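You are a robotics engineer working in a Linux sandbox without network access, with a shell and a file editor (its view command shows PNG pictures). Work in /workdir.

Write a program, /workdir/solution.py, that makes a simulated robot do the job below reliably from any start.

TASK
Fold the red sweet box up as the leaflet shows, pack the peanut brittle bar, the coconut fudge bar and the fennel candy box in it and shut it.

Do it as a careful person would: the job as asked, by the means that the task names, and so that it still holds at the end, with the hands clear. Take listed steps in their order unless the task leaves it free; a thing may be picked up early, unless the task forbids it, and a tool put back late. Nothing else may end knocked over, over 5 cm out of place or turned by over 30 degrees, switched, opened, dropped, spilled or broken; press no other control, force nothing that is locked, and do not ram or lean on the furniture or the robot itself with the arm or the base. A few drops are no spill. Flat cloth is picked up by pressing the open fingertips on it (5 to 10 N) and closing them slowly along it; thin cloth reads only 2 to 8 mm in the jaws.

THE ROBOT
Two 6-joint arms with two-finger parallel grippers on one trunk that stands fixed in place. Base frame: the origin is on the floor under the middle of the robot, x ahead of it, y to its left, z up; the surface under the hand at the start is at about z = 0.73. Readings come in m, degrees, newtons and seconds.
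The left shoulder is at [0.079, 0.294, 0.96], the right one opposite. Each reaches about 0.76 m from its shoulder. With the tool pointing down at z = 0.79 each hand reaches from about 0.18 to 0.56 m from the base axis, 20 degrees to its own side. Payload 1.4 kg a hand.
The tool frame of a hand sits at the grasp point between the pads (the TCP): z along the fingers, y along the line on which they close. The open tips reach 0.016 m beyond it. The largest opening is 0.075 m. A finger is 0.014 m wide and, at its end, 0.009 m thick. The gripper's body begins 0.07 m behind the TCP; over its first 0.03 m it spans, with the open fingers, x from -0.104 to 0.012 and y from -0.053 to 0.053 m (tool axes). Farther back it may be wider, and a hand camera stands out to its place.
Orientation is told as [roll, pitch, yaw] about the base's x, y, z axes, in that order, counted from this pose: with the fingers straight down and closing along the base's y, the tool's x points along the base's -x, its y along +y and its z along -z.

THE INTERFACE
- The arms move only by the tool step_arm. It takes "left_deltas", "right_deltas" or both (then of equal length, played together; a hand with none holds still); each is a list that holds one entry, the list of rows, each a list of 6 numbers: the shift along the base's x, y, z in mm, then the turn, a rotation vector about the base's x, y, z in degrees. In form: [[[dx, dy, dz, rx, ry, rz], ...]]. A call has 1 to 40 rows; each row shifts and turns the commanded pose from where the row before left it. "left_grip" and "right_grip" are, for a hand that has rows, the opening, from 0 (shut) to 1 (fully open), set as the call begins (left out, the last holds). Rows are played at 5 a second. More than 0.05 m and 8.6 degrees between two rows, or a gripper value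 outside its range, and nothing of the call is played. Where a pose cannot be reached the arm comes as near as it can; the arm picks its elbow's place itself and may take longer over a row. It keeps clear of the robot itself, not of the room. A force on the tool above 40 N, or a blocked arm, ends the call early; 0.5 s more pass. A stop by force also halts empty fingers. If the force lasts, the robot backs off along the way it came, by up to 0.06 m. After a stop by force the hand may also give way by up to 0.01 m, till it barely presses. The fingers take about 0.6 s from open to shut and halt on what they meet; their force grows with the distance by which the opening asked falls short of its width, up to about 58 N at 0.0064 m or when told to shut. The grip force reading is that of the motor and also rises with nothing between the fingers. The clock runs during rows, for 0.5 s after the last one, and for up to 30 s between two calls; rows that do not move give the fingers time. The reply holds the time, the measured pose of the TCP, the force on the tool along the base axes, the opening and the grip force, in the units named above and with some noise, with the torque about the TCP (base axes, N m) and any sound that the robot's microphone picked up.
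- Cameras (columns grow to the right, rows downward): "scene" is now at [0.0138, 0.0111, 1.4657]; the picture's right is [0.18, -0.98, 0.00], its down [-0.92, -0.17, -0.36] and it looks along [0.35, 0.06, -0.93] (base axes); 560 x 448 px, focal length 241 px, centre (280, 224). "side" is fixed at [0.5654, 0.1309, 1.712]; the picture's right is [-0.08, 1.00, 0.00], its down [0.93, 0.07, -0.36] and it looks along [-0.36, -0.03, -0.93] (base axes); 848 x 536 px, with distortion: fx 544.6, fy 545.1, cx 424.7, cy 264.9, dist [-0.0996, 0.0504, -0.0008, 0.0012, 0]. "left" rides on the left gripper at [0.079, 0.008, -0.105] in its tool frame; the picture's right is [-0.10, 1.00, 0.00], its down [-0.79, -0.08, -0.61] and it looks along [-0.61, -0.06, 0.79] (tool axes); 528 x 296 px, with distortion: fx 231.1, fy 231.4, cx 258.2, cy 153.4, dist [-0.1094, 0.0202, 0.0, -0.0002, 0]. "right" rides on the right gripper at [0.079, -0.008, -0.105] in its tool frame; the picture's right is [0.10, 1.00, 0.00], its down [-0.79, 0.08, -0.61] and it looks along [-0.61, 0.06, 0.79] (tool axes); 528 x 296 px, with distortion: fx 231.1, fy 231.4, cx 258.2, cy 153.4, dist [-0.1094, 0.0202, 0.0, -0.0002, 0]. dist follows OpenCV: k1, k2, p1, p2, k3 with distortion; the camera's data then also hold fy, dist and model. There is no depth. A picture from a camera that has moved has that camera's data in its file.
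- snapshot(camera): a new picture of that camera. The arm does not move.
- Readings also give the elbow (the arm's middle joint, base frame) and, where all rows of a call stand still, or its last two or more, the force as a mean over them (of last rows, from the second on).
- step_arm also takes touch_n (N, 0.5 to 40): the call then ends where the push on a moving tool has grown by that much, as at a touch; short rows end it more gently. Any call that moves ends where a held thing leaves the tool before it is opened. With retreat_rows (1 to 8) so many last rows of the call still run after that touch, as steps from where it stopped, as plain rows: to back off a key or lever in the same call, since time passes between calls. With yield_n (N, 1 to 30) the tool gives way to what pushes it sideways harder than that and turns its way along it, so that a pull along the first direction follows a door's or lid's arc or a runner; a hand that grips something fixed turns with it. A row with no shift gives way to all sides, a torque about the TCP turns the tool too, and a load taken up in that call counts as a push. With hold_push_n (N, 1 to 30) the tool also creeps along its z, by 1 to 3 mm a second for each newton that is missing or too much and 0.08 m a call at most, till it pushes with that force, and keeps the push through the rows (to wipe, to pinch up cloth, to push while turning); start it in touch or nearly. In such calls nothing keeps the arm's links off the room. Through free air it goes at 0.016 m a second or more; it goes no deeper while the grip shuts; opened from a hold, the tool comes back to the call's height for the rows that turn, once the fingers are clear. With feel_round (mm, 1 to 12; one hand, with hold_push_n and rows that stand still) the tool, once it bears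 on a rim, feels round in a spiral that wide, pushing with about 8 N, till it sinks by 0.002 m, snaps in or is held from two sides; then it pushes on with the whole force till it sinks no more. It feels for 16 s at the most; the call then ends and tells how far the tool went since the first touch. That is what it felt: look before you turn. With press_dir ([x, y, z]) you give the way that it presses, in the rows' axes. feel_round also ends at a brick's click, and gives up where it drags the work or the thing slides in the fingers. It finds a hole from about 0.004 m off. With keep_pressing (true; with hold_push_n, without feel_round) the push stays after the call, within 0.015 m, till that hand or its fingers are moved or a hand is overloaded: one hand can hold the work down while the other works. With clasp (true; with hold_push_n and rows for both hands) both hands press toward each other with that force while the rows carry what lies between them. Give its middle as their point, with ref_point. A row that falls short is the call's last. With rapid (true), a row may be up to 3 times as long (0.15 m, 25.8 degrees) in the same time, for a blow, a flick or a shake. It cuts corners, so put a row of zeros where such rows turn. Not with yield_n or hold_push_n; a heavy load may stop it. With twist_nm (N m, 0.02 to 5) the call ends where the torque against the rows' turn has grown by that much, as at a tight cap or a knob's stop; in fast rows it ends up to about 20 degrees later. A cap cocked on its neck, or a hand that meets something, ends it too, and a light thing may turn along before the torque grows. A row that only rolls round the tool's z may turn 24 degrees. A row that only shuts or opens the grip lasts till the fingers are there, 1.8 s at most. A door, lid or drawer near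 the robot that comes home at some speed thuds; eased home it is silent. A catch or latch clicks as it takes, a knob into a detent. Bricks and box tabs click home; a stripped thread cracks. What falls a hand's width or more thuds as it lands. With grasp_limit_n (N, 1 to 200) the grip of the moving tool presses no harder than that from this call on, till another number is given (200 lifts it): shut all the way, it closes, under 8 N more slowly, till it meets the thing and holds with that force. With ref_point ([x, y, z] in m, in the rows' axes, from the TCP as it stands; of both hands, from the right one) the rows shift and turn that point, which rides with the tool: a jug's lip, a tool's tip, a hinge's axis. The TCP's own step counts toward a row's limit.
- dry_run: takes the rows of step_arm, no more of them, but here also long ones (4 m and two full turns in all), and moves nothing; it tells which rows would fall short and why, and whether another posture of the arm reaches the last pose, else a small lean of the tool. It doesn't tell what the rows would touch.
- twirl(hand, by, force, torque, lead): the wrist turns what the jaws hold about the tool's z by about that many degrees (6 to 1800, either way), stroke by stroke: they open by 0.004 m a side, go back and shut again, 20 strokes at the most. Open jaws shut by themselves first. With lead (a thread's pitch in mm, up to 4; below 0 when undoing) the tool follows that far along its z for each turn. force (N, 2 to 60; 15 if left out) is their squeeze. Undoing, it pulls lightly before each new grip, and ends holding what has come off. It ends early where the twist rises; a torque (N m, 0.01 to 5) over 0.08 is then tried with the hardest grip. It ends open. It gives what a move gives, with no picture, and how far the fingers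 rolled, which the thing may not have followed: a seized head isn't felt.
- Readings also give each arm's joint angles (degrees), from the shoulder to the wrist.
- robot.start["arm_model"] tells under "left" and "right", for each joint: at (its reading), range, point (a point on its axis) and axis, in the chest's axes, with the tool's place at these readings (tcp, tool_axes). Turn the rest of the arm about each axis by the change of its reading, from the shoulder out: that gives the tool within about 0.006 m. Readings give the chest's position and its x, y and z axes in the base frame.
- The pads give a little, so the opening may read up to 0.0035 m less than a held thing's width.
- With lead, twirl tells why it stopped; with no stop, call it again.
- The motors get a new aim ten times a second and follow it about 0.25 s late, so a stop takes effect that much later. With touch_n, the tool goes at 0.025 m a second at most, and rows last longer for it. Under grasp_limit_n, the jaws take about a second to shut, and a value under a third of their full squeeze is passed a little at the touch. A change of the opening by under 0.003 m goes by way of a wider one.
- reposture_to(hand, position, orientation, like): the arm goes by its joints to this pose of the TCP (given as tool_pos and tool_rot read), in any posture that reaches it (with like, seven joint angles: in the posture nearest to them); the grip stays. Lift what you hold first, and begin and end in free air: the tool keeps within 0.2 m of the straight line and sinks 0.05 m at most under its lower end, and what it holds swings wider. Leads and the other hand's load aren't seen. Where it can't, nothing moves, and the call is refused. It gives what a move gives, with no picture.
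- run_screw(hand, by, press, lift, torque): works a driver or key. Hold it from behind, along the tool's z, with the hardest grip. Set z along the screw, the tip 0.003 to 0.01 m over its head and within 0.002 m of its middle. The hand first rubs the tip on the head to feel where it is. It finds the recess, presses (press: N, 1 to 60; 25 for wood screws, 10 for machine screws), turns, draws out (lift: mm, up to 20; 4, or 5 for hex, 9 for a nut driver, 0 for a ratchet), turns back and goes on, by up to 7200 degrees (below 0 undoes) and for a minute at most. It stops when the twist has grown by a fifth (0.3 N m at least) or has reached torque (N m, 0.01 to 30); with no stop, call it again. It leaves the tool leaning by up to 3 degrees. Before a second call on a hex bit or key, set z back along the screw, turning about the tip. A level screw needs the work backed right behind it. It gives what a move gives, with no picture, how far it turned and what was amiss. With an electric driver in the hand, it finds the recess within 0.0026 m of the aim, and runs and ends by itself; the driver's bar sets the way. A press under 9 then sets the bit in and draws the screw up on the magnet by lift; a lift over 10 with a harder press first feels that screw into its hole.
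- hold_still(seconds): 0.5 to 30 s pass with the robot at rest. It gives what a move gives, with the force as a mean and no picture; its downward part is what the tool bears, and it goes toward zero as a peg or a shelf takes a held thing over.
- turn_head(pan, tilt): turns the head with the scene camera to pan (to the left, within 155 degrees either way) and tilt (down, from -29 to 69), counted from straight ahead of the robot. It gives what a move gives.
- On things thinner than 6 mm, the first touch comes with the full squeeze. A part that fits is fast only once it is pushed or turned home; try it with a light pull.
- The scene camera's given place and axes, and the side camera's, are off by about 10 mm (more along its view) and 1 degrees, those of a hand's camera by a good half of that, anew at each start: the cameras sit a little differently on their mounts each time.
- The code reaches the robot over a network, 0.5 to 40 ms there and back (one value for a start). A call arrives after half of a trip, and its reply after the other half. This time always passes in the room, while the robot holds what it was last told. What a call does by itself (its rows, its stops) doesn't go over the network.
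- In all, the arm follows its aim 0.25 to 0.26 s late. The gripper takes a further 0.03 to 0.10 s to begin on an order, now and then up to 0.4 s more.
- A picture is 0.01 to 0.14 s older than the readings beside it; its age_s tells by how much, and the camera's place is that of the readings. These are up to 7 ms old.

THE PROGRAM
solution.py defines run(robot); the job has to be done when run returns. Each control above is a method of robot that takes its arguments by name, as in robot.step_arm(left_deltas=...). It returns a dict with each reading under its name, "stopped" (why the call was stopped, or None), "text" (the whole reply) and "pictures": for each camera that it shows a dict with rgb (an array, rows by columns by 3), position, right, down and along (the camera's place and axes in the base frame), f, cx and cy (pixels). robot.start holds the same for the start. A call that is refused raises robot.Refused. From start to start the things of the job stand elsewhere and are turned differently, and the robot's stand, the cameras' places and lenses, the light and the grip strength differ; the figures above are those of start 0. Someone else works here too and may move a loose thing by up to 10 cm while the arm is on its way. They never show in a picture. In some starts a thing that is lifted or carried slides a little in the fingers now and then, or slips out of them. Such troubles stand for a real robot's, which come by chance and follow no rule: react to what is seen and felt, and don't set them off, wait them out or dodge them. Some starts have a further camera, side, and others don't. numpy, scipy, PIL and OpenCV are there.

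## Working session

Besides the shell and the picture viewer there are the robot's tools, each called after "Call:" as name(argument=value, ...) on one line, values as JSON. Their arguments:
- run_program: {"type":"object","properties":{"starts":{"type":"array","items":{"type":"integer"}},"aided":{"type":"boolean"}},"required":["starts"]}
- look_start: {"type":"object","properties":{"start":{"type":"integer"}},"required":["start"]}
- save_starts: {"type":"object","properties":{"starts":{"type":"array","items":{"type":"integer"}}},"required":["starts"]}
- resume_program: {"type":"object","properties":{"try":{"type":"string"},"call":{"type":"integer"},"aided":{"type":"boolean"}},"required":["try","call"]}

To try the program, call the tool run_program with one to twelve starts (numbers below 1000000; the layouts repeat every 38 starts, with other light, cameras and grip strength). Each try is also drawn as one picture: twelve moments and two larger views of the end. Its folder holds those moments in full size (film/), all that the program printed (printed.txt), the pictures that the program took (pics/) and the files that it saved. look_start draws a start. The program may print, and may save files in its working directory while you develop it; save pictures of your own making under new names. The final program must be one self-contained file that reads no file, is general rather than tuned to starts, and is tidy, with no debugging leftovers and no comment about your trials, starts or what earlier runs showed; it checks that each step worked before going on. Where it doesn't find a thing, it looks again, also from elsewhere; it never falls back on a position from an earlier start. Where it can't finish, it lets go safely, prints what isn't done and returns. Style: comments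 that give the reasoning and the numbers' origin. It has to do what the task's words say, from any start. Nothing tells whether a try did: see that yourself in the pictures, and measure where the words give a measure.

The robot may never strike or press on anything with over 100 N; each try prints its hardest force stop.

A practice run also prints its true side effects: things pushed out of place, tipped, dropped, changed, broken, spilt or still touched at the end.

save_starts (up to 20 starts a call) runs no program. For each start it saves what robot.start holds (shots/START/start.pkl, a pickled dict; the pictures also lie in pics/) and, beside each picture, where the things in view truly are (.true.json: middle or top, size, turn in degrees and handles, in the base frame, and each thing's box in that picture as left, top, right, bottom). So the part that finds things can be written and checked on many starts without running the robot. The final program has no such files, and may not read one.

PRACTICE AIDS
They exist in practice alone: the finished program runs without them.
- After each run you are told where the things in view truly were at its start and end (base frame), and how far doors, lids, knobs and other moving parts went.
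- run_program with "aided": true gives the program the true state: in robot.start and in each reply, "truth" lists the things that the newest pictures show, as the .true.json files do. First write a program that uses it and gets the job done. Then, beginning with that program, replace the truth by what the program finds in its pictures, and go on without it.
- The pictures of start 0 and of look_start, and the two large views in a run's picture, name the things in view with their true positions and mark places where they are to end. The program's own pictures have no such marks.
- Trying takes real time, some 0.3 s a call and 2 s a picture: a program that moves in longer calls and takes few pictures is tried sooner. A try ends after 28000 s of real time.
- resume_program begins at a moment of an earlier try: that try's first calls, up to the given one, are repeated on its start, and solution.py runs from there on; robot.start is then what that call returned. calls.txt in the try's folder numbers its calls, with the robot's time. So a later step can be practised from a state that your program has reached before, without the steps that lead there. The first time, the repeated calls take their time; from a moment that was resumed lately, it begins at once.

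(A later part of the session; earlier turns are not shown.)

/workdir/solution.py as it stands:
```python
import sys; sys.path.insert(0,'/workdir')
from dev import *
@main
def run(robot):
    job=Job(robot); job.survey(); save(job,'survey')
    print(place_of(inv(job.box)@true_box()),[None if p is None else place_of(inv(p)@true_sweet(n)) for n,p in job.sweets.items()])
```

```bash
cd /workdir; cat src/40_hand.py src/60_job.py dev.py build.py
```

```text
# ---------------------------------------------------------------------------------------------------- the hands

TIP = np.array([0, 0, 16.])         # middle of the fingertips, in the tool frame
DOWN = frame(-Y, -X, -Z)            # in the box frame: fingers down, closing along x, the camera toward the front
FLIP = np.diag([1., -1, 1, 1])      # keeps a mirrored tool frame right-handed
OPEN = 75


def finger_points(spacing):
    """Points on the finger at +y when the jaws are shut: a blunt tip, and a gusset that grows toward the tool's -x."""
    zs, backs, thicknesses = np.transpose([(-55, -65, 19), (-40, -52, 19), (-26, -41, 13), (-13, -30, 9),
                                           (0, -19, 9), (8, -11, 9), (16, -5, 9)])
    return np.array([(x, y, z) for z in np.arange(16, -56, -spacing)
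                     for back in [np.interp(z, zs, backs)] for x in np.linspace(back, 6, 2 + int((6 - back) / spacing / 2))
                     for y in (0, np.interp(z, zs, thicknesses))])


def block(low, high, spacing):
    """Points on the surface of a cuboid."""
    axes = [np.linspace(a, b, 2 + int((b - a) / spacing)) for a, b in zip(low, high)]
    points = vector(*np.meshgrid(*axes)).reshape(-1, 3)
    return points[((points == low) | (points == high)).any(1)]


FINGER = finger_points(9)
BODY = block((-104, -53, -100), (12, 53, -70), 22)
WRIST = block((-80, -36, -190), (-10, 36, -125), 40)
CAMERA = put(shift(vector(79, 0, -105)) @ ry(-37.6), block((-21, -21, -25), (21, 21, 0), 30))
BALLS = np.array([(-45, 0, -85, 58), (-45, 0, -125, 52), (-44, 0, -166, 52), (75, 0, -115, 28),
                  (0, 0, 5, 12), (-25, 0, -40, 35)], float)         # the hand in rough: centres and radii


def hand_parts(width):
    finger = FINGER + Y * width / 2
    return [finger, finger * (1, -1, 1), BODY, WRIST, CAMERA]


def tilted(lean, pitch, yaw=0):
    """Tool axes in the box frame: its body leans toward +x and pitches to the front; at yaw 90 the camera is at +x."""
    return ry(lean) @ rx(pitch) @ rz(yaw) @ DOWN


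def at(place, turn, point=TIP):
    """The pose with these axes that has a point of the tool at the place."""
    return shift(np.asarray(place, float)) @ turn @ shift(-np.asarray(point, float))


def moved(pose, offset):
    return shift(np.asarray(offset, float)) @ pose


def backed(pose, distance):
    return pose @ shift(-distance * Z)


def ramp(a, b, count):
    """Evenly spaced values after a, up to b."""
    return np.linspace(a, b, count + 1)[1:]


class Hand(Arm):
    """go and travel take world poses; move and approach take poses in the box frame, mirrored for the left hand."""

    def __init__(self, job, side):
        super().__init__(side, job.robot.start)
        self.job, self.mirror = job, np.diag([side, 1., 1, 1])
        self.flip = EYE if side == RIGHT else FLIP
        self.mount = inv(self.reported) @ camera_pose(job.robot.start['pictures'][self.name])
        self.load = np.zeros((0, 3))                # points of a sweet in the jaws
        self.holding = False                        # whether it holds the box for the other hand

    @property
    def other(self):
        return self.job.hands[-self.side]

    @property
    def angles(self):
        """The box's fold angles as this hand sees them: its own side is the right one."""
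        swap = {on_side(name, a): on_side(name, a * self.side) for name in SIDE_PANELS for a in (RIGHT, LEFT)}
        return {name: self.job.angles[swap.get(name, name)] for name in NAMES}

    def expect(self, angles):
        self.job.expect({on_side(name, self.side): angle for name, angle in angles.items()})

    def world(self, poses, box=None):
        return (self.job.box if box is None else box) @ self.mirror @ poses @ self.flip

    def local(self, poses):
        return self.mirror @ inv(self.job.box) @ poses @ self.flip

    def here(self):
        return self.local(self.pose())

    def there(self):
        return self.local(self.aim)

    def go(self, *poses, grip=None, squeeze=200, force=None, point=TIP, step=30, turn=7, wait=0):
        """Move in straight lines through the poses, by at most step mm and turn degrees a row.

        force is what the given point of the tool presses with at the end; a plain number presses down.
        """
        way, last = [], self.aim
        for pose in np.concatenate([np.reshape(part, (-1, 4, 4)) for part in poses or [last]]):
            change = difference(pose, last)
            way += list(between(last, pose, ramp(0, 1, 1 + int(max(norm(change[:3]) / step, norm(change[3:]) / turn)))))
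            last = pose
        if force is None:
            force, point = self.force, self.point
        force = -force * Z if np.isscalar(force) else force
        way += [last] * (int(norm(force - self.force) / 4) - len(way))      # a quicker rise trips the force stop
        extras = {} if grip is None else {self.name + '_grip': min(grip / OPEN, 1), 'grasp_limit_n': squeeze}
        rows = np.vstack([self.rows(np.array(way), force, np.asarray(point, float)), np.zeros((wait, 6))])
        for first in range(0, len(rows), 40):
            reply = self.job.call('step_arm', **{self.name + '_deltas': [rows[first:first + 40].tolist()]}, **extras)
            if any('out of reach' in key for key in reply):
                self.reset()
                raise Trouble(f'the {self.name} hand fell short')
            if reply['stopped']:
                # Card that slides off a fingertip stops a call too. That is harmless, but both arms go slack.
                holder = self.other.aim, self.other.force, self.other.point
                self.reset()
                self.other.reset()
                if 'left the tool' not in reply['stopped']:
                    raise Trouble(reply['stopped'])
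                if self.other.holding:
                    self.other.go(holder[0], force=holder[1], point=holder[2])
                nearest = norm(difference(np.array(way), self.aim) * (1, 1, 1, 3, 3, 3)).argmin()
                return self.go(way[nearest:], grip=grip, squeeze=squeeze, force=force, point=point, step=step, wait=wait)
        return reply

    def move(self, *poses, force=None, point=TIP, **options):
        if force is not None and not np.isscalar(force):
            force = (self.job.box @ self.mirror)[:3, :3] @ force
        return self.go(*map(self.world, poses), force=force, point=put(self.flip, np.asarray(point, float)), **options)

    def insist(self, point, direction, most=8):
        """Push harder along a direction of the box frame until the point has got to its aim. Returns the push."""
        way = (self.job.box @ self.mirror)[:3, :3] @ direction
        point = put(self.flip, np.asarray(point, float))
        for _ in range(3):
            short = (put(self.aim, point) - put(self.pose(), point)) @ way
            softness = 1000 * DEG * SOFTNESS @ self.torques(self.joints, way, point) ** 2       # mm for each N
            force = self.force + way * short / softness
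            if abs(short) < 2.5 or norm(force) > most:
                break
            self.go(force=force, point=point)
        return self.force @ way

    # ---- keeping clear

    def links(self, joints):
        """Points along the arm's middle line, from the elbow to the gripper's body."""
        pose, _, points = self.forward(joints)
        nodes = np.stack([points[..., 2, :], points[..., 3, :], put(pose, BALLS[2, :3]), put(pose, BALLS[0, :3])], -2)
        shares = np.array([np.interp((0, .25, .5, .75, 1, 1.5, 2, 2.5, 3), range(4), row) for row in np.eye(4)]).T
        return shares @ nodes

    def points(self, poses, width):
        return put(poses, np.vstack([*hand_parts(width), self.load]))

    def elbow_room(self, poses):
        """Distance of the hand from the room's things and from the beam that the arms stand on."""
        centres, radii = put(poses, BALLS[:, :3]), BALLS[:, 3]
        beyond = np.maximum((-1000, -420, 95) - centres, centres - (165, 420, 170))     # where the robot refuses to go
        beam = norm(np.maximum(beyond, 0)) + np.minimum(beyond.max(-1), 0) - radii
        return np.minimum(beam, self.job.room.clearance(centres) - radii).min(-1)

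    def ease(self, poses):
        """How comfortably the hand has each pose: degrees to a joint's limit, or half the mm to an obstacle."""
        return np.minimum(self.margin(self.inverse(poses)), self.elbow_room(poses) / 2)

    def clearances(self, joints, width):
        """Distances from the table, the card, the other hand, the room and the other arm, and what is wanted of each."""
        poses = self.true(joints)[0]
        points = self.points(poses, width)
        other = self.other
        hand = cKDTree(other.points(other.pose(), other.width)).query(points, distance_upper_bound=60)[0]
        # The robot itself stops an arm whose middle line comes within 160 mm of the other's.
        arm = cKDTree(other.links(other.joints)).query(self.links(joints))[0] - 160
        found = vector(points[..., 2].min(-1), self.job.card_distance(points).min(-1), np.minimum(hand.min(-1), 60),
                       self.elbow_room(poses), arm.min(-1))
        return found, np.array([45, 22, 30, 15, 12])

    def travel(self, pose, grip=None):
        """Go to a pose through free air, by the joints; where the direct way is not clear, round by sampled points."""
        goal, miss = self.solve(pose)
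        if miss > 10:
            raise Trouble(f'the {self.name} arm cannot reach')
        width, ends = self.width if grip is None else grip, np.array([self.planned, goal])
        at_ends, wanted = self.clearances(ends, width)
        best, options = (-np.inf, None), [ends]
        for attempt in range(12):
            for nodes in options:
                counts = 1 + (np.abs(np.diff(nodes, axis=0)).max(-1) / 4).astype(int)
                path = np.vstack([ramp(a, b, count) for a, b, count in zip(nodes, nodes[1:], counts)])
                tips = put(self.forward(np.vstack([ends[0], path]))[0], TIP)
                gone = np.cumsum(norm(np.diff(tips, axis=0)))[:, None]
                # Near its ends a way may be as tight as they are.
                needed = np.minimum(wanted, np.minimum(at_ends[0] + .25 * gone, at_ends[1] + .25 * (gone[-1] - gone)))
                score = min((self.clearances(path, width)[0] - needed).min(), -2) - len(path) / 50
                best = max(best, (score, path), key=lambda option: option[0])
            if best[0] > -4 - attempt / 2:
                return self.go(self.true(best[1])[0], grip=grip, force=0, step=50, turn=8.5)
            options = [np.vstack([ends[0], *self.detours(pose, 40 + 15 * attempt), goal]) for _ in range(10)]
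        raise Trouble(f'the {self.name} hand finds no clear way')

    def detours(self, pose, size):
        """One or two random sets of joint angles above the ends of a way."""
        rng, ends = self.job.rng, (self.aim, pose)
        if rng.random() < .4:
            ends = [self.true((self.planned + self.inverse(pose)) / 2)[0]]
        for end in ends:
            via = moved(backed(end, rng.uniform(0, size)), rng.normal(0, size / 3, 3) + Z * rng.uniform(0, size))
            yield np.clip(self.inverse(via), np.maximum(self.low + 3, (-180, -90, 25, -90, 0, -120)), self.high - 3)

    def approach(self, pose, grip=None):
        self.travel(self.world(pose), grip)

    def upright(self, places, tilt=0, yaw=0):
        """World poses with the fingertips at the places, the camera toward the shoulder and the fingers tilted outward."""
        away = places - self.pivots[0]
        return at(places, rz(atan2(away[..., 1], away[..., 0])) @ ry(180 - tilt) @ rz(yaw))

    def park(self):
        """Get out of the other hand's way."""
        place = vector(290, -330 * self.side, 190)
        if norm(put(self.aim, TIP) - place) > 20:
            self.travel(self.upright(place))

    # ---- looking

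    def snap(self):
        self.view = View(self, self.job.call('snapshot', camera=self.name)['pictures'][self.name])
        return self.view

    def lookouts(self, points, near, far):
        """Random poses with the camera aimed at the points, their joint angles, and the share of the points in view."""
        rng, count = self.job.rng, 4000
        turns = rz(rng.uniform(0, 360, count)) @ ry(180 - 60 * np.sqrt(rng.random(count))) @ rz(rng.uniform(0, 360, count))
        # The aim lies above the picture's middle, clear of the fingers.
        aims = self.mount @ rx(rng.uniform(0, 22, count)) @ shift(np.outer(rng.uniform(near, far, count), Z))
        poses = shift((points.min(0) + points.max(0)) / 2 - (turns @ aims)[:, :3, 3]) @ turns
        poses = poses[self.ease(poses) > 8]
        joints = self.inverse(poses)
        found, wanted = self.clearances(joints, OPEN)
        poses, joints = (values[(found > wanted + 5).all(1)] for values in (poses, joints))
        hidden = self.view.border | shadow(self.mount, *hand_parts(OPEN)[:3])
        return poses, joints, 1 - look_up(hidden, project(EYE, put(inv(poses @ self.mount), points))).mean(-1)
# ---------------------------------------------------------------------------------------------------- knowing the scene

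class Job:
    def __init__(self, robot):
        self.robot, self.rng = robot, np.random.default_rng(1)
        self.hands = {side: Hand(self, side) for side in (RIGHT, LEFT)}
        self.room, self.tints, self.sweets = Room(), {}, {}
        self.box, self.angles = None, dict.fromkeys(NAMES, 0.)

    def call(self, control, **arguments):
        try:
            reply = getattr(self.robot, control)(**arguments)
        except self.robot.Refused as refusal:
            raise Trouble(f'{control} was refused: {refusal}')
        if control != 'snapshot':
            for hand in self.hands.values():
                hand.read(reply)
        return reply

    def card_distance(self, points):
        distance = np.full(points.shape[:-1], 60.)
        if self.box is not None:
            local, extent = put(inv(self.box), points), corners(self.angles)
            near = ((local > extent.min(0) - 40) & (local < extent.max(0) + 40)).all(-1)
            distance[near] = np.minimum(card_distance(local[near], self.angles), 60)
        return distance

    def survey(self):
        """Look over the table, calibrate both arms on the flat blank, and map the free table and the sweets."""
        self.box, views = None, []
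        for hand in self.hands.values():
            hand.go(grip=OPEN, wait=3)
            views.append(hand.snap())
        for hand in self.hands.values():
            for x, y, tilt in ((370, 220, 25), (290, 190, 0), (225, 300, -8), (250, 410, 12)):
                hand.travel(hand.upright(vector(x, -hand.side * y, 225), tilt))
                views.append(hand.snap())
            own = [view for view in views if view.side == hand.side]
            hand.mount = fit_mount(hand, own)
            for view in own:
                view.settle(hand)
        self.box = self.find_blank(views)
        sightings = [sighting for view in views for sighting in self.sight_blank(view)]
        for hand in self.hands.values():
            self.calibrate(sightings)
            hand.other.park()
            for pose in self.spread_lookouts(hand, [view.joints for view, *_ in sightings if view.side == hand.side]):
                hand.travel(pose)
                views.append(hand.snap())
                sightings += self.sight_blank(views[-1])
        self.calibrate(sightings, check=True)
        for view in views:
            view.settle(self.hands[view.side])
        ring = put(self.box, SHEET.points[np.abs(np.min(OUTSIDE, 0) - 20) < 1])
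        for side in self.hands:
            self.tints[side] = np.median(np.vstack([look_up(colours(view), project(view.camera, ring[view.sees(ring)]))
                                                    for view in views if view.side == side]), 0)
        self.sweets = {name: find_sweet(name, views, self.tints) for name in SWEETS}
        outlines = [put(self.box, outline) for outline in OUTLINES]
        outlines += [put(pose, footprint(name)) for name, pose in self.sweets.items() if pose is not None]
        self.room.survey(views, self.tints, outlines)

    @staticmethod
    def fit_blank(view, guesses):
        """The flat blank as an arm sees it before calibration, when it may be 40 mm and 6 degrees off."""
        fits = [Fit([view], guess, {}, (40, 40, 25, 5, 5, 8), slack=(0, 0), reaches=(22, 16, 10, 6, 4, 2.5, 2))
                for guess in guesses]
        return [fit for fit in fits if fit.share > .75 and fit.matched > 70]

    def find_blank(self, views):
        reds = on_floor(views, [view.card for view in views])
        for peak in peaks_of(reds, 80, 2):
            around = peak + block((-150, -150, 0), (150, 150, 1), 30)
            for view in sorted(views, key=lambda view: -view.sees(around).sum())[:4]:
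                fits = self.fit_blank(view, search_box([view], {}, peak, 130, 180))
                if fits:
                    return lying(*place_of(max(fits, key=lambda fit: fit.matched).box))
        raise Trouble('the flat blank is not to be seen')

    def sight_blank(self, view):
        """The blank's pose in the camera's frame and the weight that it deserves, if the view shows it well."""
        fits = (self.fit_blank(view, [self.box])
                or self.fit_blank(view, search_box([view], {}, place_of(self.box), 90, 16)[:1]))
        floor = np.diag(np.repeat([.6, .12], 3) ** 2)       # what the arm model leaves unexplained
        return [(view, inv(view.camera) @ fit.box, inv(np.linalg.cholesky(fit.covariance[:6, :6] + floor)))
                for fit in fits]

    def spread_lookouts(self, hand, visited):
        """Lookouts on the blank with the joints as far apart as can be, in the order of a short round."""
        poses, joints, shares = hand.lookouts(put(self.box, EDGE_POINTS[::6]), 270, 420)
        if len(poses) < 20:
            raise Trouble(f'the {hand.name} hand cannot get a look at the blank')
        chosen = []
        for _ in range(8):
            novelty = norm(joints[:, None] - np.vstack([hand.joints, *visited, *joints[chosen]])).min(1)
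            chosen.append((novelty * np.minimum(shares, .7) ** 4).argmax())
        last = hand.joints
        while chosen:
            nearest = chosen.pop(np.abs(joints[chosen] - last).max(1).argmin())
            last = joints[nearest]
            yield poses[nearest]

    def calibrate(self, sightings, check=False):
        """Find the errors of both arms, and the blank's place, that make all sightings of the blank agree."""
        groups = {side: [np.array(column) for column in zip(*[(view.joints, view.lag, seen, weight)
                                                              for view, seen, weight in sightings if view.side == side])]
                  for side in self.hands}

        def misses(state):
            for (side, hand), errors in zip(self.hands.items(), state[:36].reshape(2, 18)):
                if groups[side]:
                    joints, lags, seen, weights = groups[side]
                    blank = hand.true(joints, lags, ERROR_MEAN + ERROR_SPREAD * errors)[0] @ hand.mount @ seen
                    yield dot(weights, difference(blank, lying(*state[36:]))[:, None])

        state = least_squares(lambda state: np.r_[np.vstack([*misses(state)]).ravel(), state[:36]],
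                              np.r_[np.zeros(36), place_of(self.box)], loss='soft_l1', f_scale=2, max_nfev=20).x
        agreeing = [(norm(miss) < 6).sum() for miss in misses(state)]
        if check and (len(agreeing) < 2 or min(agreeing) < 6 or sum(agreeing) < .8 * len(sightings)):
            raise Trouble('the sightings of the blank disagree')
        self.box = lying(*state[36:])
        for hand, errors in zip(self.hands.values(), state[:36].reshape(2, 18)):
            hand.errors = ERROR_MEAN + ERROR_SPREAD * errors
            hand.aim = hand.true(hand.planned, -hand.lead)[0]
"""Development hooks: logging, truth, pickled state."""
import sys,os,pickle,time,traceback,json,glob
sys.path.insert(0,'/workdir')
import built as B
from built import *
np.set_printoptions(precision=1,suppress=True,linewidth=220)
TRUTH={'front':'front wall','back':'back wall','lid':'lid','flap':'tuck flap'}
for n,w in (('','right'),('left ','left')): TRUTH.update({n+'front ear':w+' front ear',n+'back ear':w+' back ear',n+'outer':w+' outer wall',n+'top':w+' wall top',n+'inner':w+' inner wall',n+'wing':w+' lid wing'})
class D: n=0; truth={}; clock=0; log=None; shown={}; verbose=True
def log(*a):
    if D.log is None: D.log=open('log.txt','a')
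    print(D.n,f'{D.clock:.0f}s',*a,file=D.log,flush=True)
def take(r):
    for t in r.get('truth') or []: D.truth[t['name'].replace('red sweet box ','')]=t
    D.clock=r.get('clock',D.clock)
def true_box(T=None):
    T=T or D.truth; t=T['red sweet box']; y=t['yaw']; L,R=T.get('left outer wall'),T.get('right outer wall')
    if L and R:
        d=np.array(R['centre'])-L['centre']; y2=atan2(d[1],d[0])
        if abs(wrap(y2-y))<.7: y=y2
    return lying(t['centre'][0]*1000,t['centre'][1]*1000,y)
def true_angles(T=None): T=T or D.truth; return {k:T[n]['now'] for k,n in TRUTH.items() if n in T}
def true_sweet(n,T=None): t=(T or D.truth)[n]; return lying(t['centre'][0]*1000,t['centre'][1]*1000,t['yaw'])
def state(job):
    return dict(job={k:v for k,v in job.__dict__.items() if k not in ('robot','hands')},hands={s:{k:v for k,v in h.__dict__.items() if k!='job'} for s,h in job.hands.items()},n=D.n,truth=dict(D.truth))
def save(job,tag=''):
    os.makedirs('st',exist_ok=True); pickle.dump(state(job),open(f'st/{D.n:04d}{tag}.pkl','wb'))
def load(path,robot=None):
    S=pickle.load(open(path,'rb')); job=Job.__new__(Job); job.__dict__.update(S['job']); job.robot=robot; job.hands={}
    for s,d in S['hands'].items(): h=Hand.__new__(Hand); h.__dict__.update(d); h.job=job; job.hands[s]=h
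    D.n=S['n']; D.truth=S['truth']
    if robot:
        take(robot.start)
        for h in job.hands.values(): h.read(robot.start)
    return job
def _slim(self):
    d={k:v for k,v in self.__dict__.items() if k not in ('redness','card','rgb')}; d['png']=cv2.imencode('.png',self.rgb)[1]; return d
def _fat(self,d):
    self.__dict__.update(d); self.rgb=cv2.imdecode(d['png'],1); del self.png; r,g,_=np.moveaxis(self.rgb.astype(np.float32),-1,0); self.redness=r-1.1*g; self.card=cv2.blur(r-1.8*g,(3,3))>4
View.__getstate__=_slim; View.__setstate__=_fat
def hook(cls,name):
    def deco(f):
        old=getattr(cls,name); setattr(cls,name,lambda *a,**k:f(old,*a,**k)); return f
    return deco
@hook(Job,'call')
def _(old,job,control,**k):
    r=old(job,control,**k); D.n+=1; take(r)
    odd={k:v for k,v in r.items() if not any(k.endswith(e) for e in ('stopped','text','clock','_pos','_rot','_force','mean force','_torque','_width','angles','_elbow','z of','chest position','chest axes','tilt','truth','pictures','so far'))}
    if odd or r.get('stopped'): log('NOTE',r.get('stopped') or '',odd)
    return r
@hook(Hand,'snap')
def _(old,hand):
    v=old(hand); v.n=D.n; v.truth=dict(D.truth); os.makedirs('views',exist_ok=True); pickle.dump(v,open(f'views/{D.n:04d}.pkl','wb')); return v
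def changes():
    now={k:round(v) for k,v in true_angles().items()}; ch={k:v for k,v in now.items() if abs(v-D.shown.get(k,0))>1}; D.shown={**D.shown,**ch}
    return ' '.join(f"{k.replace('left ','L').replace(' ','')}={v}" for k,v in ch.items())
@hook(Hand,'go')
def _(old,hand,*a,**k):
    f=sys._getframe(2)
    while f.f_code.co_name in ('move','go','_','<lambda>','approach'): f=f.f_back
    r=old(hand,*a,**k)
    if D.verbose:
        job=hand.job; s=f'{f.f_code.co_name}:{f.f_lineno} {hand.name[0]}'; pt=hand.point if hand.force.any() else TIP; e=put(hand.pose(),pt)-put(hand.aim,pt)
        if job.box is not None:
            M=(job.box@hand.mirror)[:3,:3].T; s+=f' {np.rint(put(hand.here(),put(hand.flip,pt))).astype(int)} err{np.rint(M@e).astype(int)}{np.rint(difference(hand.here(),hand.there())[3:]).astype(int)} F{M@hand.force}'
        s+=f' w{hand.width:.1f} {changes()}'
        if job.box is not None and 'red sweet box' in D.truth: d=place_of(inv(job.box)@true_box()); s+=f" | box{d} t{D.truth['red sweet box']['tilt']}"
        log(s)
    return r
def main(f):
    def run(robot):
        take(robot.start); t0=time.time()
        try: f(robot)
        except Exception as e:
            log(traceback.format_exc()); print('EXC',D.n,repr(e),traceback.format_exc().split('\n')[-4].strip())
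        print('calls',D.n,'clock',round(D.clock),'real',round(time.time()-t0),'cpu',round(time.process_time()))
    return run
import glob,sys
def text(): return '\n\n'.join(open(f).read().rstrip('\n')+'\n' for f in sorted(glob.glob('/workdir/src/*.py')))
if __name__=='__main__':
    open('/workdir/built.py','w').write(text())
    if 'final' in sys.argv: open('/workdir/solution.py','w').write(text())
```

```bash
cd /workdir; cat src/50_sight.py; cat t35.py
```

```text
# ---------------------------------------------------------------------------------------------------- pictures

# Only the hand cameras are used: they are the ones that can be tied to the fingertips.
FOCAL, CENTRE, SIZE = 232, np.array([320, 184]), (640, 368)         # the pictures are redrawn without distortion


def camera_pose(picture):
    left, _, right = np.linalg.svd([picture['right'], picture['down'], picture['along']])
    return frame(*(left @ right), 1000 * np.array(picture['position']) - TABLE * Z)


def project(camera, points):
    local = (points - camera[:3, 3]) @ camera[:3, :3]
    return FOCAL * local[..., :2] / np.maximum(local[..., 2:], 10) + CENTRE


def look_up(image, pixels):
    return image[np.clip(pixels[..., 1] + .5, 0, SIZE[1] - 1).astype(int),
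                 np.clip(pixels[..., 0] + .5, 0, SIZE[0] - 1).astype(int)]


def blend(image, pixels):
    return cv2.remap(image, pixels.astype(np.float32), None, cv2.INTER_LINEAR, borderMode=cv2.BORDER_REPLICATE)


def disc(radius):
    return cv2.getStructuringElement(cv2.MORPH_ELLIPSE, (2 * radius + 1, 2 * radius + 1))


def grown(mask, radius):
    return (cv2.dilate if radius > 0 else cv2.erode)(mask.astype(np.uint8), disc(abs(radius))) > 0


def shadow(camera, *parts):
    """The pixels that convex sets of points cover."""
    mask = np.zeros(SIZE[::-1], np.uint8)
    for points in parts:
        points = points[(points - camera[:3, 3]) @ camera[:3, 2] > 10]
        if len(points) > 2:
            cv2.fillConvexPoly(mask, cv2.convexHull(np.rint(8 * project(camera, points)).astype(np.int32)), 1, shift=3)
    return mask > 0


class View:
    """A picture from a hand, with the state of the arms when it was taken."""

    def __init__(self, hand, picture):
        self.side, self.joints, self.lag, self.width = hand.side, hand.joints, hand.joints - hand.commanded, hand.width
        lens = np.array([[picture['f'], 0, picture['cx'] - .5], [0, picture['fy'], picture['cy'] - .5], [0, 0, 1]])
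        ideal = np.array([[FOCAL, 0, CENTRE[0]], [0, FOCAL, CENTRE[1]], [0, 0, 1.]])
        source = cv2.initUndistortRectifyMap(lens, np.array(picture['dist'], float), None, ideal, SIZE, cv2.CV_32FC2)[0]
        self.rgb = cv2.remap(picture['rgb'], source, None, cv2.INTER_CUBIC, borderMode=cv2.BORDER_REPLICATE)
        self.border = ((source < 2) | (source > np.array(picture['rgb'].shape[1::-1]) - 3)).any(-1)
        self.border[[0, -1]] = self.border[:, [0, -1]] = True
        red, green, _ = np.moveaxis(self.rgb.astype(np.float32), -1, 0)
        self.redness = red - 1.1 * green                    # about nought on the table, the fingers and white paper
        self.card = cv2.blur(red - 1.8 * green, (3, 3)) > 4         # the orange and pink wrappers are paler than this
        other = hand.other
        self.other = [put(other.pose(), part) for part in hand_parts(other.width)]
        links = other.links(other.joints)
        self.other += [np.vstack([a, b]).repeat(8, 0) + np.tile(block((-45,) * 3, (45,) * 3, 99), (2, 1))
                       for a, b in zip(links[:6], links[1:7])]
        self.settle(hand)

    def settle(self, hand):
        """Work out where the camera was and what the robot hid, from the hand's present calibration."""
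        self.camera = hand.true(self.joints, self.lag)[0] @ hand.mount
        own = shadow(hand.mount, *hand_parts(self.width)[:3], hand.load)
        self.blind = self.border | grown(own, 3) | grown(shadow(self.camera, *self.other), 4)

    def sees(self, points):
        return ~look_up(self.blind, project(self.camera, points))


def find_edges(image, camera, points, across, reach, floor):
    """How far (in pixels) along each direction the image falls off most sharply, and by what share of its level."""
    steps = np.arange(-reach - 3, reach + 3.1, .5)
    pixel = norm(points - camera[:3, 3]) / FOCAL
    profile = blend(image, project(camera, points[:, None] + across[:, None] * np.outer(pixel, steps)[..., None]))
    drop, steps = profile[:, 2:-6] - profile[:, 6:-2], steps[4:-4]
    share = drop / np.maximum(profile[:, :-8], floor)
    best = (share * np.exp(-(steps / reach) ** 2 / 2)).argmax(1)
    offset = steps[best]
    for _ in range(3):              # the edge is at the middle of the fall
        weight = np.maximum(drop, 1e-3) ** 3 * np.exp(-((steps - offset[:, None]) / 1.6) ** 4)
        offset = weight @ steps / weight.sum(1)
    return offset, share[np.arange(len(best)), best]


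def robust_step(effects, misses, noise, scale, state, spread):
    """The change of a state that best explains the misses, with Cauchy weights and a prior of nought; its covariance."""
    effects, change = effects * spread, np.zeros(len(state))
    for _ in range(5):
        weights = 1 / noise ** 2 / (1 + ((misses - effects @ change) / scale) ** 2)
        normal = effects.T @ (effects * weights[:, None]) + np.eye(len(state))
        change = np.linalg.solve(normal, effects.T @ (weights * misses) - state / spread)
    return change * spread, inv(normal) * np.outer(spread, spread)


def facing(along, sight, outward):
    """Unit vectors square to an edge and to the line of sight, on the outward side."""
    across = unit(np.cross(along, sight))
    return across * np.where(dot(across, outward) < 0, -1, 1)[:, None]


def twist_effects(points, across, centre):
    """How far a shift (mm) and a turn about the centre (degrees) move the points across their edges."""
    return np.hstack([across, np.cross(points - centre, across) * DEG])


def fit_mount(hand, views):
    """The camera's place in the tool frame, from the outlines of the open fingers. Its given place is 5 mm off."""
    outer = [(4.2, 3.3, 15), (6.4, 6.8, -14), (6, 19.1, -42)]       # ridges of the finger at +y, from its pad's plane
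    inner = [(2, .1, 15.1), (-5.2, -.3, 14), (-18.7, 0, 0), (-30.4, .8, -13), (-52.2, 2.1, -38)]
    rows = []
    for side in (1, -1):
        for ridge, outward in ((outer, side), (inner, -side)):
            ridge = (np.array(ridge) + Y * OPEN / 2) * (1, side, 1)
            for a, b in zip(ridge, ridge[1:]):
                count = int(norm(b - a) / 2.5)
                rows += [(a + (b - a) * (i + .5) / count, b - a, Y * outward) for i in range(count)]
    points, along, outward = np.swapaxes(rows, 0, 1)
    across = facing(along, hand.mount[:3, 3] - points, outward)
    dark = -cv2.GaussianBlur(np.mean([np.sqrt(view.rgb + np.float32(4)).sum(-1) for view in views], 0), (0, 0), .8)

    trials = vector(*np.mgrid[-15:16, -15:16, -18:19:3]).reshape(-1, 3) @ hand.mount[:3, :3].T
    inside, outside = (blend(dark, project(hand.mount, points + gap * across + trials[:, None])) for gap in (-.7, .7))
    state = np.r_[trials[np.sqrt(np.maximum(inside - outside, 0)).sum(1).argmax()], 0, 0, 0]
    for reach in (4, 3, 2.5):
        mount = inv(nudge(state)) @ hand.mount
        offset, fall = find_edges(dark, mount, points, across, reach, 1)
        pixel, good = norm(points - mount[:3, 3]) / FOCAL, fall > .6
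        effects = twist_effects(points, across, 0) / pixel[:, None]
        state += robust_step(effects[good], offset[good], .6, .5, state, np.array([6, 6, 6, .45, .45, .45]))[0]
    return inv(nudge(state)) @ hand.mount


# ---------------------------------------------------------------------------------------------------- seeing the box

EDGE_POINTS, EDGE_NORMALS, EDGE_PANELS = edge_samples(6)
# A cut edge shows the card's pale core, so it can be seen against other panels as well.
EDGE_IS_CUT = np.min([SHEET.read(outside, EDGE_POINTS + 2 * EDGE_NORMALS) for outside in OUTSIDE], 0) > 0


def card_hits(eye, targets, poses):
    """For each panel and ray: where the ray meets it (0 at the eye, 1 at the ray's target), or infinity."""
    start, flat = put(inv(poses), eye)[:, None], put(inv(poses), targets)
    along = (CARD / 2 - start[..., 2]) / ((flat - start)[..., 2] + 1e-9)
    spots = start + along[..., None] * (flat - start)
    inside = np.array([SHEET.read(outside, spot) < 0 for outside, spot in zip(OUTSIDE, spots)])
    return np.where(inside & (along > 0), along, np.inf)


def visible_edges(camera, poses):
    """Edge points at which the red should end in a picture, the way out of the red at each, and their panels."""
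    own, eye = poses[EDGE_PANELS], camera[:3, 3]
    points = dot(own[:, :3, :3], EDGE_POINTS[:, None]) + own[:, :3, 3]
    up, outward, sight = own[:, :3, 2], dot(own[:, :3, :3], EDGE_NORMALS[:, None]), eye - points
    points = points + up * np.sign(dot(up, sight))[:, None] * CARD / 2
    across, distance = facing(np.cross(up, outward), sight, outward), norm(sight)
    pixel = distance[:, None] / FOCAL
    within = card_hits(eye, points - 1.5 * pixel * across, poses)
    beyond = card_hits(eye, points + (1 + 2 * pixel) * across, poses)
    covered = np.isfinite(within).any(0)
    within[EDGE_PANELS, np.arange(len(points))] = np.inf
    in_front = np.minimum(within, beyond).min(0) > 1 - 5 / distance
    core_shows = EDGE_IS_CUT & (CARD * dot(outward, unit(sight)) > .8 * pixel[:, 0])
    good = covered & in_front & (np.isinf(beyond).all(0) | core_shows)
    return points[good], across[good], EDGE_PANELS[good]


def crease_effects(poses, points, across, panels):
    """How far a degree at each crease moves the points across their edges."""
    turns = poses @ CREASES @ inv(poses)
    return dot(put(turns, points), across).T * RIDES_ON[panels] * DEG


class Fit:
    """The box's pose and fold angles that best fit the edges in some views, near a guess with the given spreads."""

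    def __init__(self, views, box, angles, box_spread, angle_spread=0, slack=(.8, .15), reaches=(10, 6, 4, 2.5, 2),
                 start=0):
        count = len(NAMES)
        # The state: a nudge of the box, the changes of the angles, and a small nudge for each view's own error.
        spread = np.r_[box_spread, angle_spread + np.zeros(count), np.tile(np.repeat(slack, 3), len(views))] + 1e-4
        state = np.zeros(len(spread))
        state[6:6 + count] = start
        for reach in reaches:
            self.update(box, angles, state)
            rows = []
            for number, view in enumerate(views):
                own = slice(6 + count + 6 * number, 12 + count + 6 * number)
                poses = self.nudged(self.box, state[own]) @ frames(self.angles)
                points, across, panels = visible_edges(view.camera, poses)
                pixel = norm(points - view.camera[:3, 3]) / FOCAL
                seen = view.sees(points + 2 * pixel[:, None] * across) & view.sees(points - 2 * pixel[:, None] * across)
                if seen.any():
                    points, across, panels, pixel = points[seen], across[seen], panels[seen], pixel[seen]
                    offset, fall = find_edges(view.redness, view.camera, points, across, reach, 25)
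                    effects = np.zeros((len(points), len(state)))
                    effects[:, :6] = effects[:, own] = twist_effects(points, across, self.box[:3, 3])
                    effects[:, 6:6 + count] = crease_effects(poses, points, across, panels)
                    good = (fall > .15) & view.sees(points + (offset * pixel)[:, None] * across)
                    rows.append(np.c_[effects, offset * pixel, pixel, good])
            rows = np.vstack(rows or [np.zeros((0, len(state) + 3))])
            self.expected, rows = len(rows), rows[rows[:, -1] > 0]
            misses, pixel = rows[:, -3], rows[:, -2]
            # Neighbouring points err alike, so each counts as no better than a pixel and a millimetre.
            change, self.covariance = robust_step(rows[:, :-3], misses, pixel + 1, pixel * reach / 4, state, spread)
            state += change
            self.matched = (np.abs(misses - rows[:, :-3] @ change) < .6 * pixel + .7).sum()
        self.update(box, angles, state)
        self.share = self.matched / max(self.expected, 1)
        self.surprise = ((state / spread) ** 2).sum()
        self.doubt = dict(zip(NAMES, np.sqrt(np.diag(self.covariance)[6:])))

    @staticmethod
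    def nudged(box, step):
        return moved(nudge(np.r_[0, 0, 0, step[3:]]) @ moved(box, -box[:3, 3]), box[:3, 3] + step[:3])

    def update(self, box, angles, state):
        self.box = self.nudged(box, state[:6])
        self.angles = {name: angles.get(name, 0) + change for name, change in zip(NAMES, state[6:])}


def search(layers, place, reach, turn, step):
    """Rough poses, within reach and turn of a place on the table, with their scores; the best first.

    A layer is a view, an image that scores its pixels, and points of the thing at which that image is read.
    """
    def scan(centre, step, count, yaws):
        offsets = step * vector(*np.mgrid[-count:count + 1, -count:count + 1], 0).reshape(-1, 3)
        for yaw in yaws:
            pose = lying(*centre + Z * yaw)
            scores = sum(look_up(image, project(view.camera, put(pose, points) + offsets[:, None])).mean(1)
                         for view, image, points in layers)
            yield scores.max(), *(centre + offsets[scores.argmax()] + Z * yaw)

    rough = np.array(list(scan(place, step, int(reach / step), np.arange(-turn, turn + 1, 8))))
    peaks = rough[(rough[:, 0] >= np.roll(rough[:, 0], 1)) & (rough[:, 0] >= np.roll(rough[:, 0], -1))]
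    fine = [max(scan(peak[1:], step / 4, 5, np.arange(-8, 9, 2))) for peak in peaks[np.argsort(-peaks[:, 0])[:4]]]
    return [(score, lying(*place)) for score, *place in sorted(fine, reverse=True)]


def search_box(views, angles, place, reach, turn):
    """Rough poses at which most of the card falls on red."""
    poses = frames(angles)[EDGE_PANELS]
    probes = (dot(poses[:, :3, :3], (EDGE_POINTS - 6 * EDGE_NORMALS)[:, None]) + poses[:, :3, 3])[::5]
    layers = [(view, cv2.GaussianBlur(np.where(view.card, 1., -1) * ~view.blind, (0, 0), 2), probes) for view in views]
    return [pose for _, pose in search(layers, place, reach, turn, 14)]


# ---------------------------------------------------------------------------------------------------- table and sweets

FLOOR = Grid((-100, -800), (1000, 800), 4)
# Colours are log(red / green) and log(blue / green), less the table's: that takes out shadows and colour casts.
LABEL = (.17, 0)
SWEETS = {'peanut brittle bar': ((105, 42, 16), (.6, -.75)),        # size and wrapper colour, the longest first
          'coconut fudge bar': ((90, 44, 17), (.4, .22)),
          'fennel candy box': ((70, 46, 18), (-.6, -.4))}


def colours(view, blur=3):
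    logs = np.log(cv2.blur(view.rgb.astype(np.float32), (blur, blur)) + 2)
    return logs[..., [0, 2]] - logs[..., 1:2]


def likeness(image, colour, tolerance):
    return np.exp(-(norm(image - colour) / tolerance) ** 2).astype(np.float32)


def on_floor(views, images, height=0):
    """The mean of the images over the views that see each cell of the table."""
    total, count = 0, 1e-3
    for view, image in zip(views, images):
        pixels = project(view.camera, FLOOR.points + Z * height)
        seen = ~look_up(view.blind, pixels) & (norm(FLOOR.points - view.camera[:3, 3]) < 700)
        total, count = total + seen * look_up(image, pixels), count + seen
    return total / count


def peaks_of(values, blur, count):
    """Places of the highest hills in a map of the table."""
    values = cv2.GaussianBlur(values, (0, 0), blur / FLOOR.cell)
    tops = (values == cv2.dilate(values, disc(5))) & (values > .3 * values.max())
    return FLOOR.points[tops][np.argsort(-values[tops])[:count]]


def footprint(name, margin=0):
    length, width, _ = SWEETS[name][0]
    return vector([-1, 1, 1, -1], [-1, -1, 1, 1], 0) * (length / 2 + margin, width / 2 + margin, 0)


def find_sweet(name, views, tints, base=0):
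    """The pose of a sweet that lies base mm over the table, or None. It has a white label within a coloured border."""
    (length, width, height), colour = SWEETS[name]
    images = [colours(view) - tints[view.side] for view in views]
    wrappers = [likeness(image, colour, .5 * norm(np.array(colour))) for image in images]
    spots = vector(*np.mgrid[-.6:.61:.05, -.66:.67:.11], 0).reshape(-1, 3)
    label = (np.abs(spots[:, 0] + .145) < .27) & (np.abs(spots[:, 1]) < .35)
    inside = np.abs(spots).max(1) < .5
    spots = spots * (length, width, 0) + Z * (base + height)
    best = (.4, None)                   # a true sweet scores over a half, brass or print well under
    for peak in peaks_of(on_floor(views, wrappers, base + height), 20, 3):
        around = peak + block((-45, -45, base), (45, 45, base + height), 30)
        usable = [i for i in np.argsort([norm(view.camera[:3, 3] - peak) for view in views])
                  if views[i].sees(around).mean() > .9][:3]
        layers = []
        for i in usable:
            layers += [(views[i], wrappers[i] / 2, spots[inside & ~label]), (views[i], -wrappers[i] / 4, spots[~inside]),
                       (views[i], likeness(images[i], LABEL, .15) / 2, spots[label])]
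        if layers:
            score, pose = search(layers, peak, 36, 180, 6)[0]
            best = max(best, (score / len(usable), pose), key=lambda found: found[0])
    return best[1]


class Room:
    """Where the table is, and how far it is from there to anything that stands on it or behind it."""

    def __init__(self):
        self.free = 450 - norm(FLOOR.points)            # until it has been seen: nothing tall stands this near
        self.table = self.free

    def survey(self, views, tints, outlines):
        """The outlines are those of the job's own things, which hide free table."""
        bare = [norm(colours(view, 5) - tints[view.side]) < .07 for view in views]
        known = FLOOR.fill(*outlines)
        table = grown(grown((on_floor(views, bare) > .3) | grown(known, 3), 1), -3)
        pieces = cv2.connectedComponents(table.astype(np.uint8))[1]
        table = grown(pieces == np.bincount(pieces[known & table]).argmax(), 2)
        # Between the robot and the table's near edge there is nothing to hit.
        behind_edge = np.any([FLOOR.read(table, FLOOR.points * share) for share in np.linspace(.2, 1, 60)], 0)
        self.table = -FLOOR.distance(table)
        self.free = -FLOOR.distance(table | (~behind_edge & (norm(FLOOR.points) < 450)))

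    def clearance(self, points):
        """The leaflet leans back, so there is more room higher up."""
        shrink = 1 - .4 * points[..., 2] / np.maximum(norm(points[..., :2]), 200)
        return FLOOR.read(self.free, points * shrink[..., None])
from dev import *
import built
np.set_printoptions(precision=2)
def get(d):
    job=load(glob.glob(d+'/st/*survey.pkl')[0]); views=[pickle.load(open(f,'rb')) for f in sorted(glob.glob(d+'/views/*.pkl'))]; views=[v for v in views if v.n<=D.n]
    for v in views: v.settle(job.hands[v.side])
    return job,views
def picture(job,views):
    im=np.stack([on_floor(views,[v.rgb[...,k].astype(float) for v in views]) for k in range(3)],-1)*1.6
    e=lambda m:m&~grown(m,-1)
    im[e(job.room.free>0)]=(0,255,255); im[e(job.room.table>0)]=(255,255,0)
    for n,p in job.sweets.items():
        if p is not None: im[e(FLOOR.fill(put(p,footprint(n,6))))]=(255,0,255)
    return np.clip(im,0,255).astype(np.uint8)[::-1,::-1]
if __name__=='__main__':
    job,views=get(sys.argv[1]); print(job.tints)
    for v in views:
        f=Fit([v],job.box,{},(40,40,25,5,5,8),slack=(0,0)); print(v.n,v.side,v.joints.round(),f.expected,f.matched,difference(f.box,job.box))
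    G=job.box@inv(true_box())
    for n in SWEETS:
        (L,W,H),c=SWEETS[n]; T=G@true_sweet(n)
        for v in views:
            P=put(T,vector(*np.mgrid[-.6:.61:.05,-.66:.67:.11],0).reshape(-1,3)*(L,W,0)+Z*H); S=vector(*np.mgrid[-.6:.61:.05,-.66:.67:.11],0).reshape(-1,3)
            if v.sees(P).all():
                C=look_up(colours(v)-job.tints[v.side],project(v.camera,P)); lab=(np.abs(S[:,0]+.145)<.27)&(np.abs(S[:,1])<.35); ins=np.abs(S).max(1)<.5
                print(n[:6],v.n,np.percentile(C[lab],[25,50,75],axis=0).T.ravel(),np.percentile(C[ins&~lab],[25,50,75],axis=0).T.ravel(),round(norm(v.camera[:3,3]-T[:3,3])))
    cv2.imwrite('v/a.png',cv2.resize(picture(job,views),None,fx=3,fy=3)[...,::-1])
```

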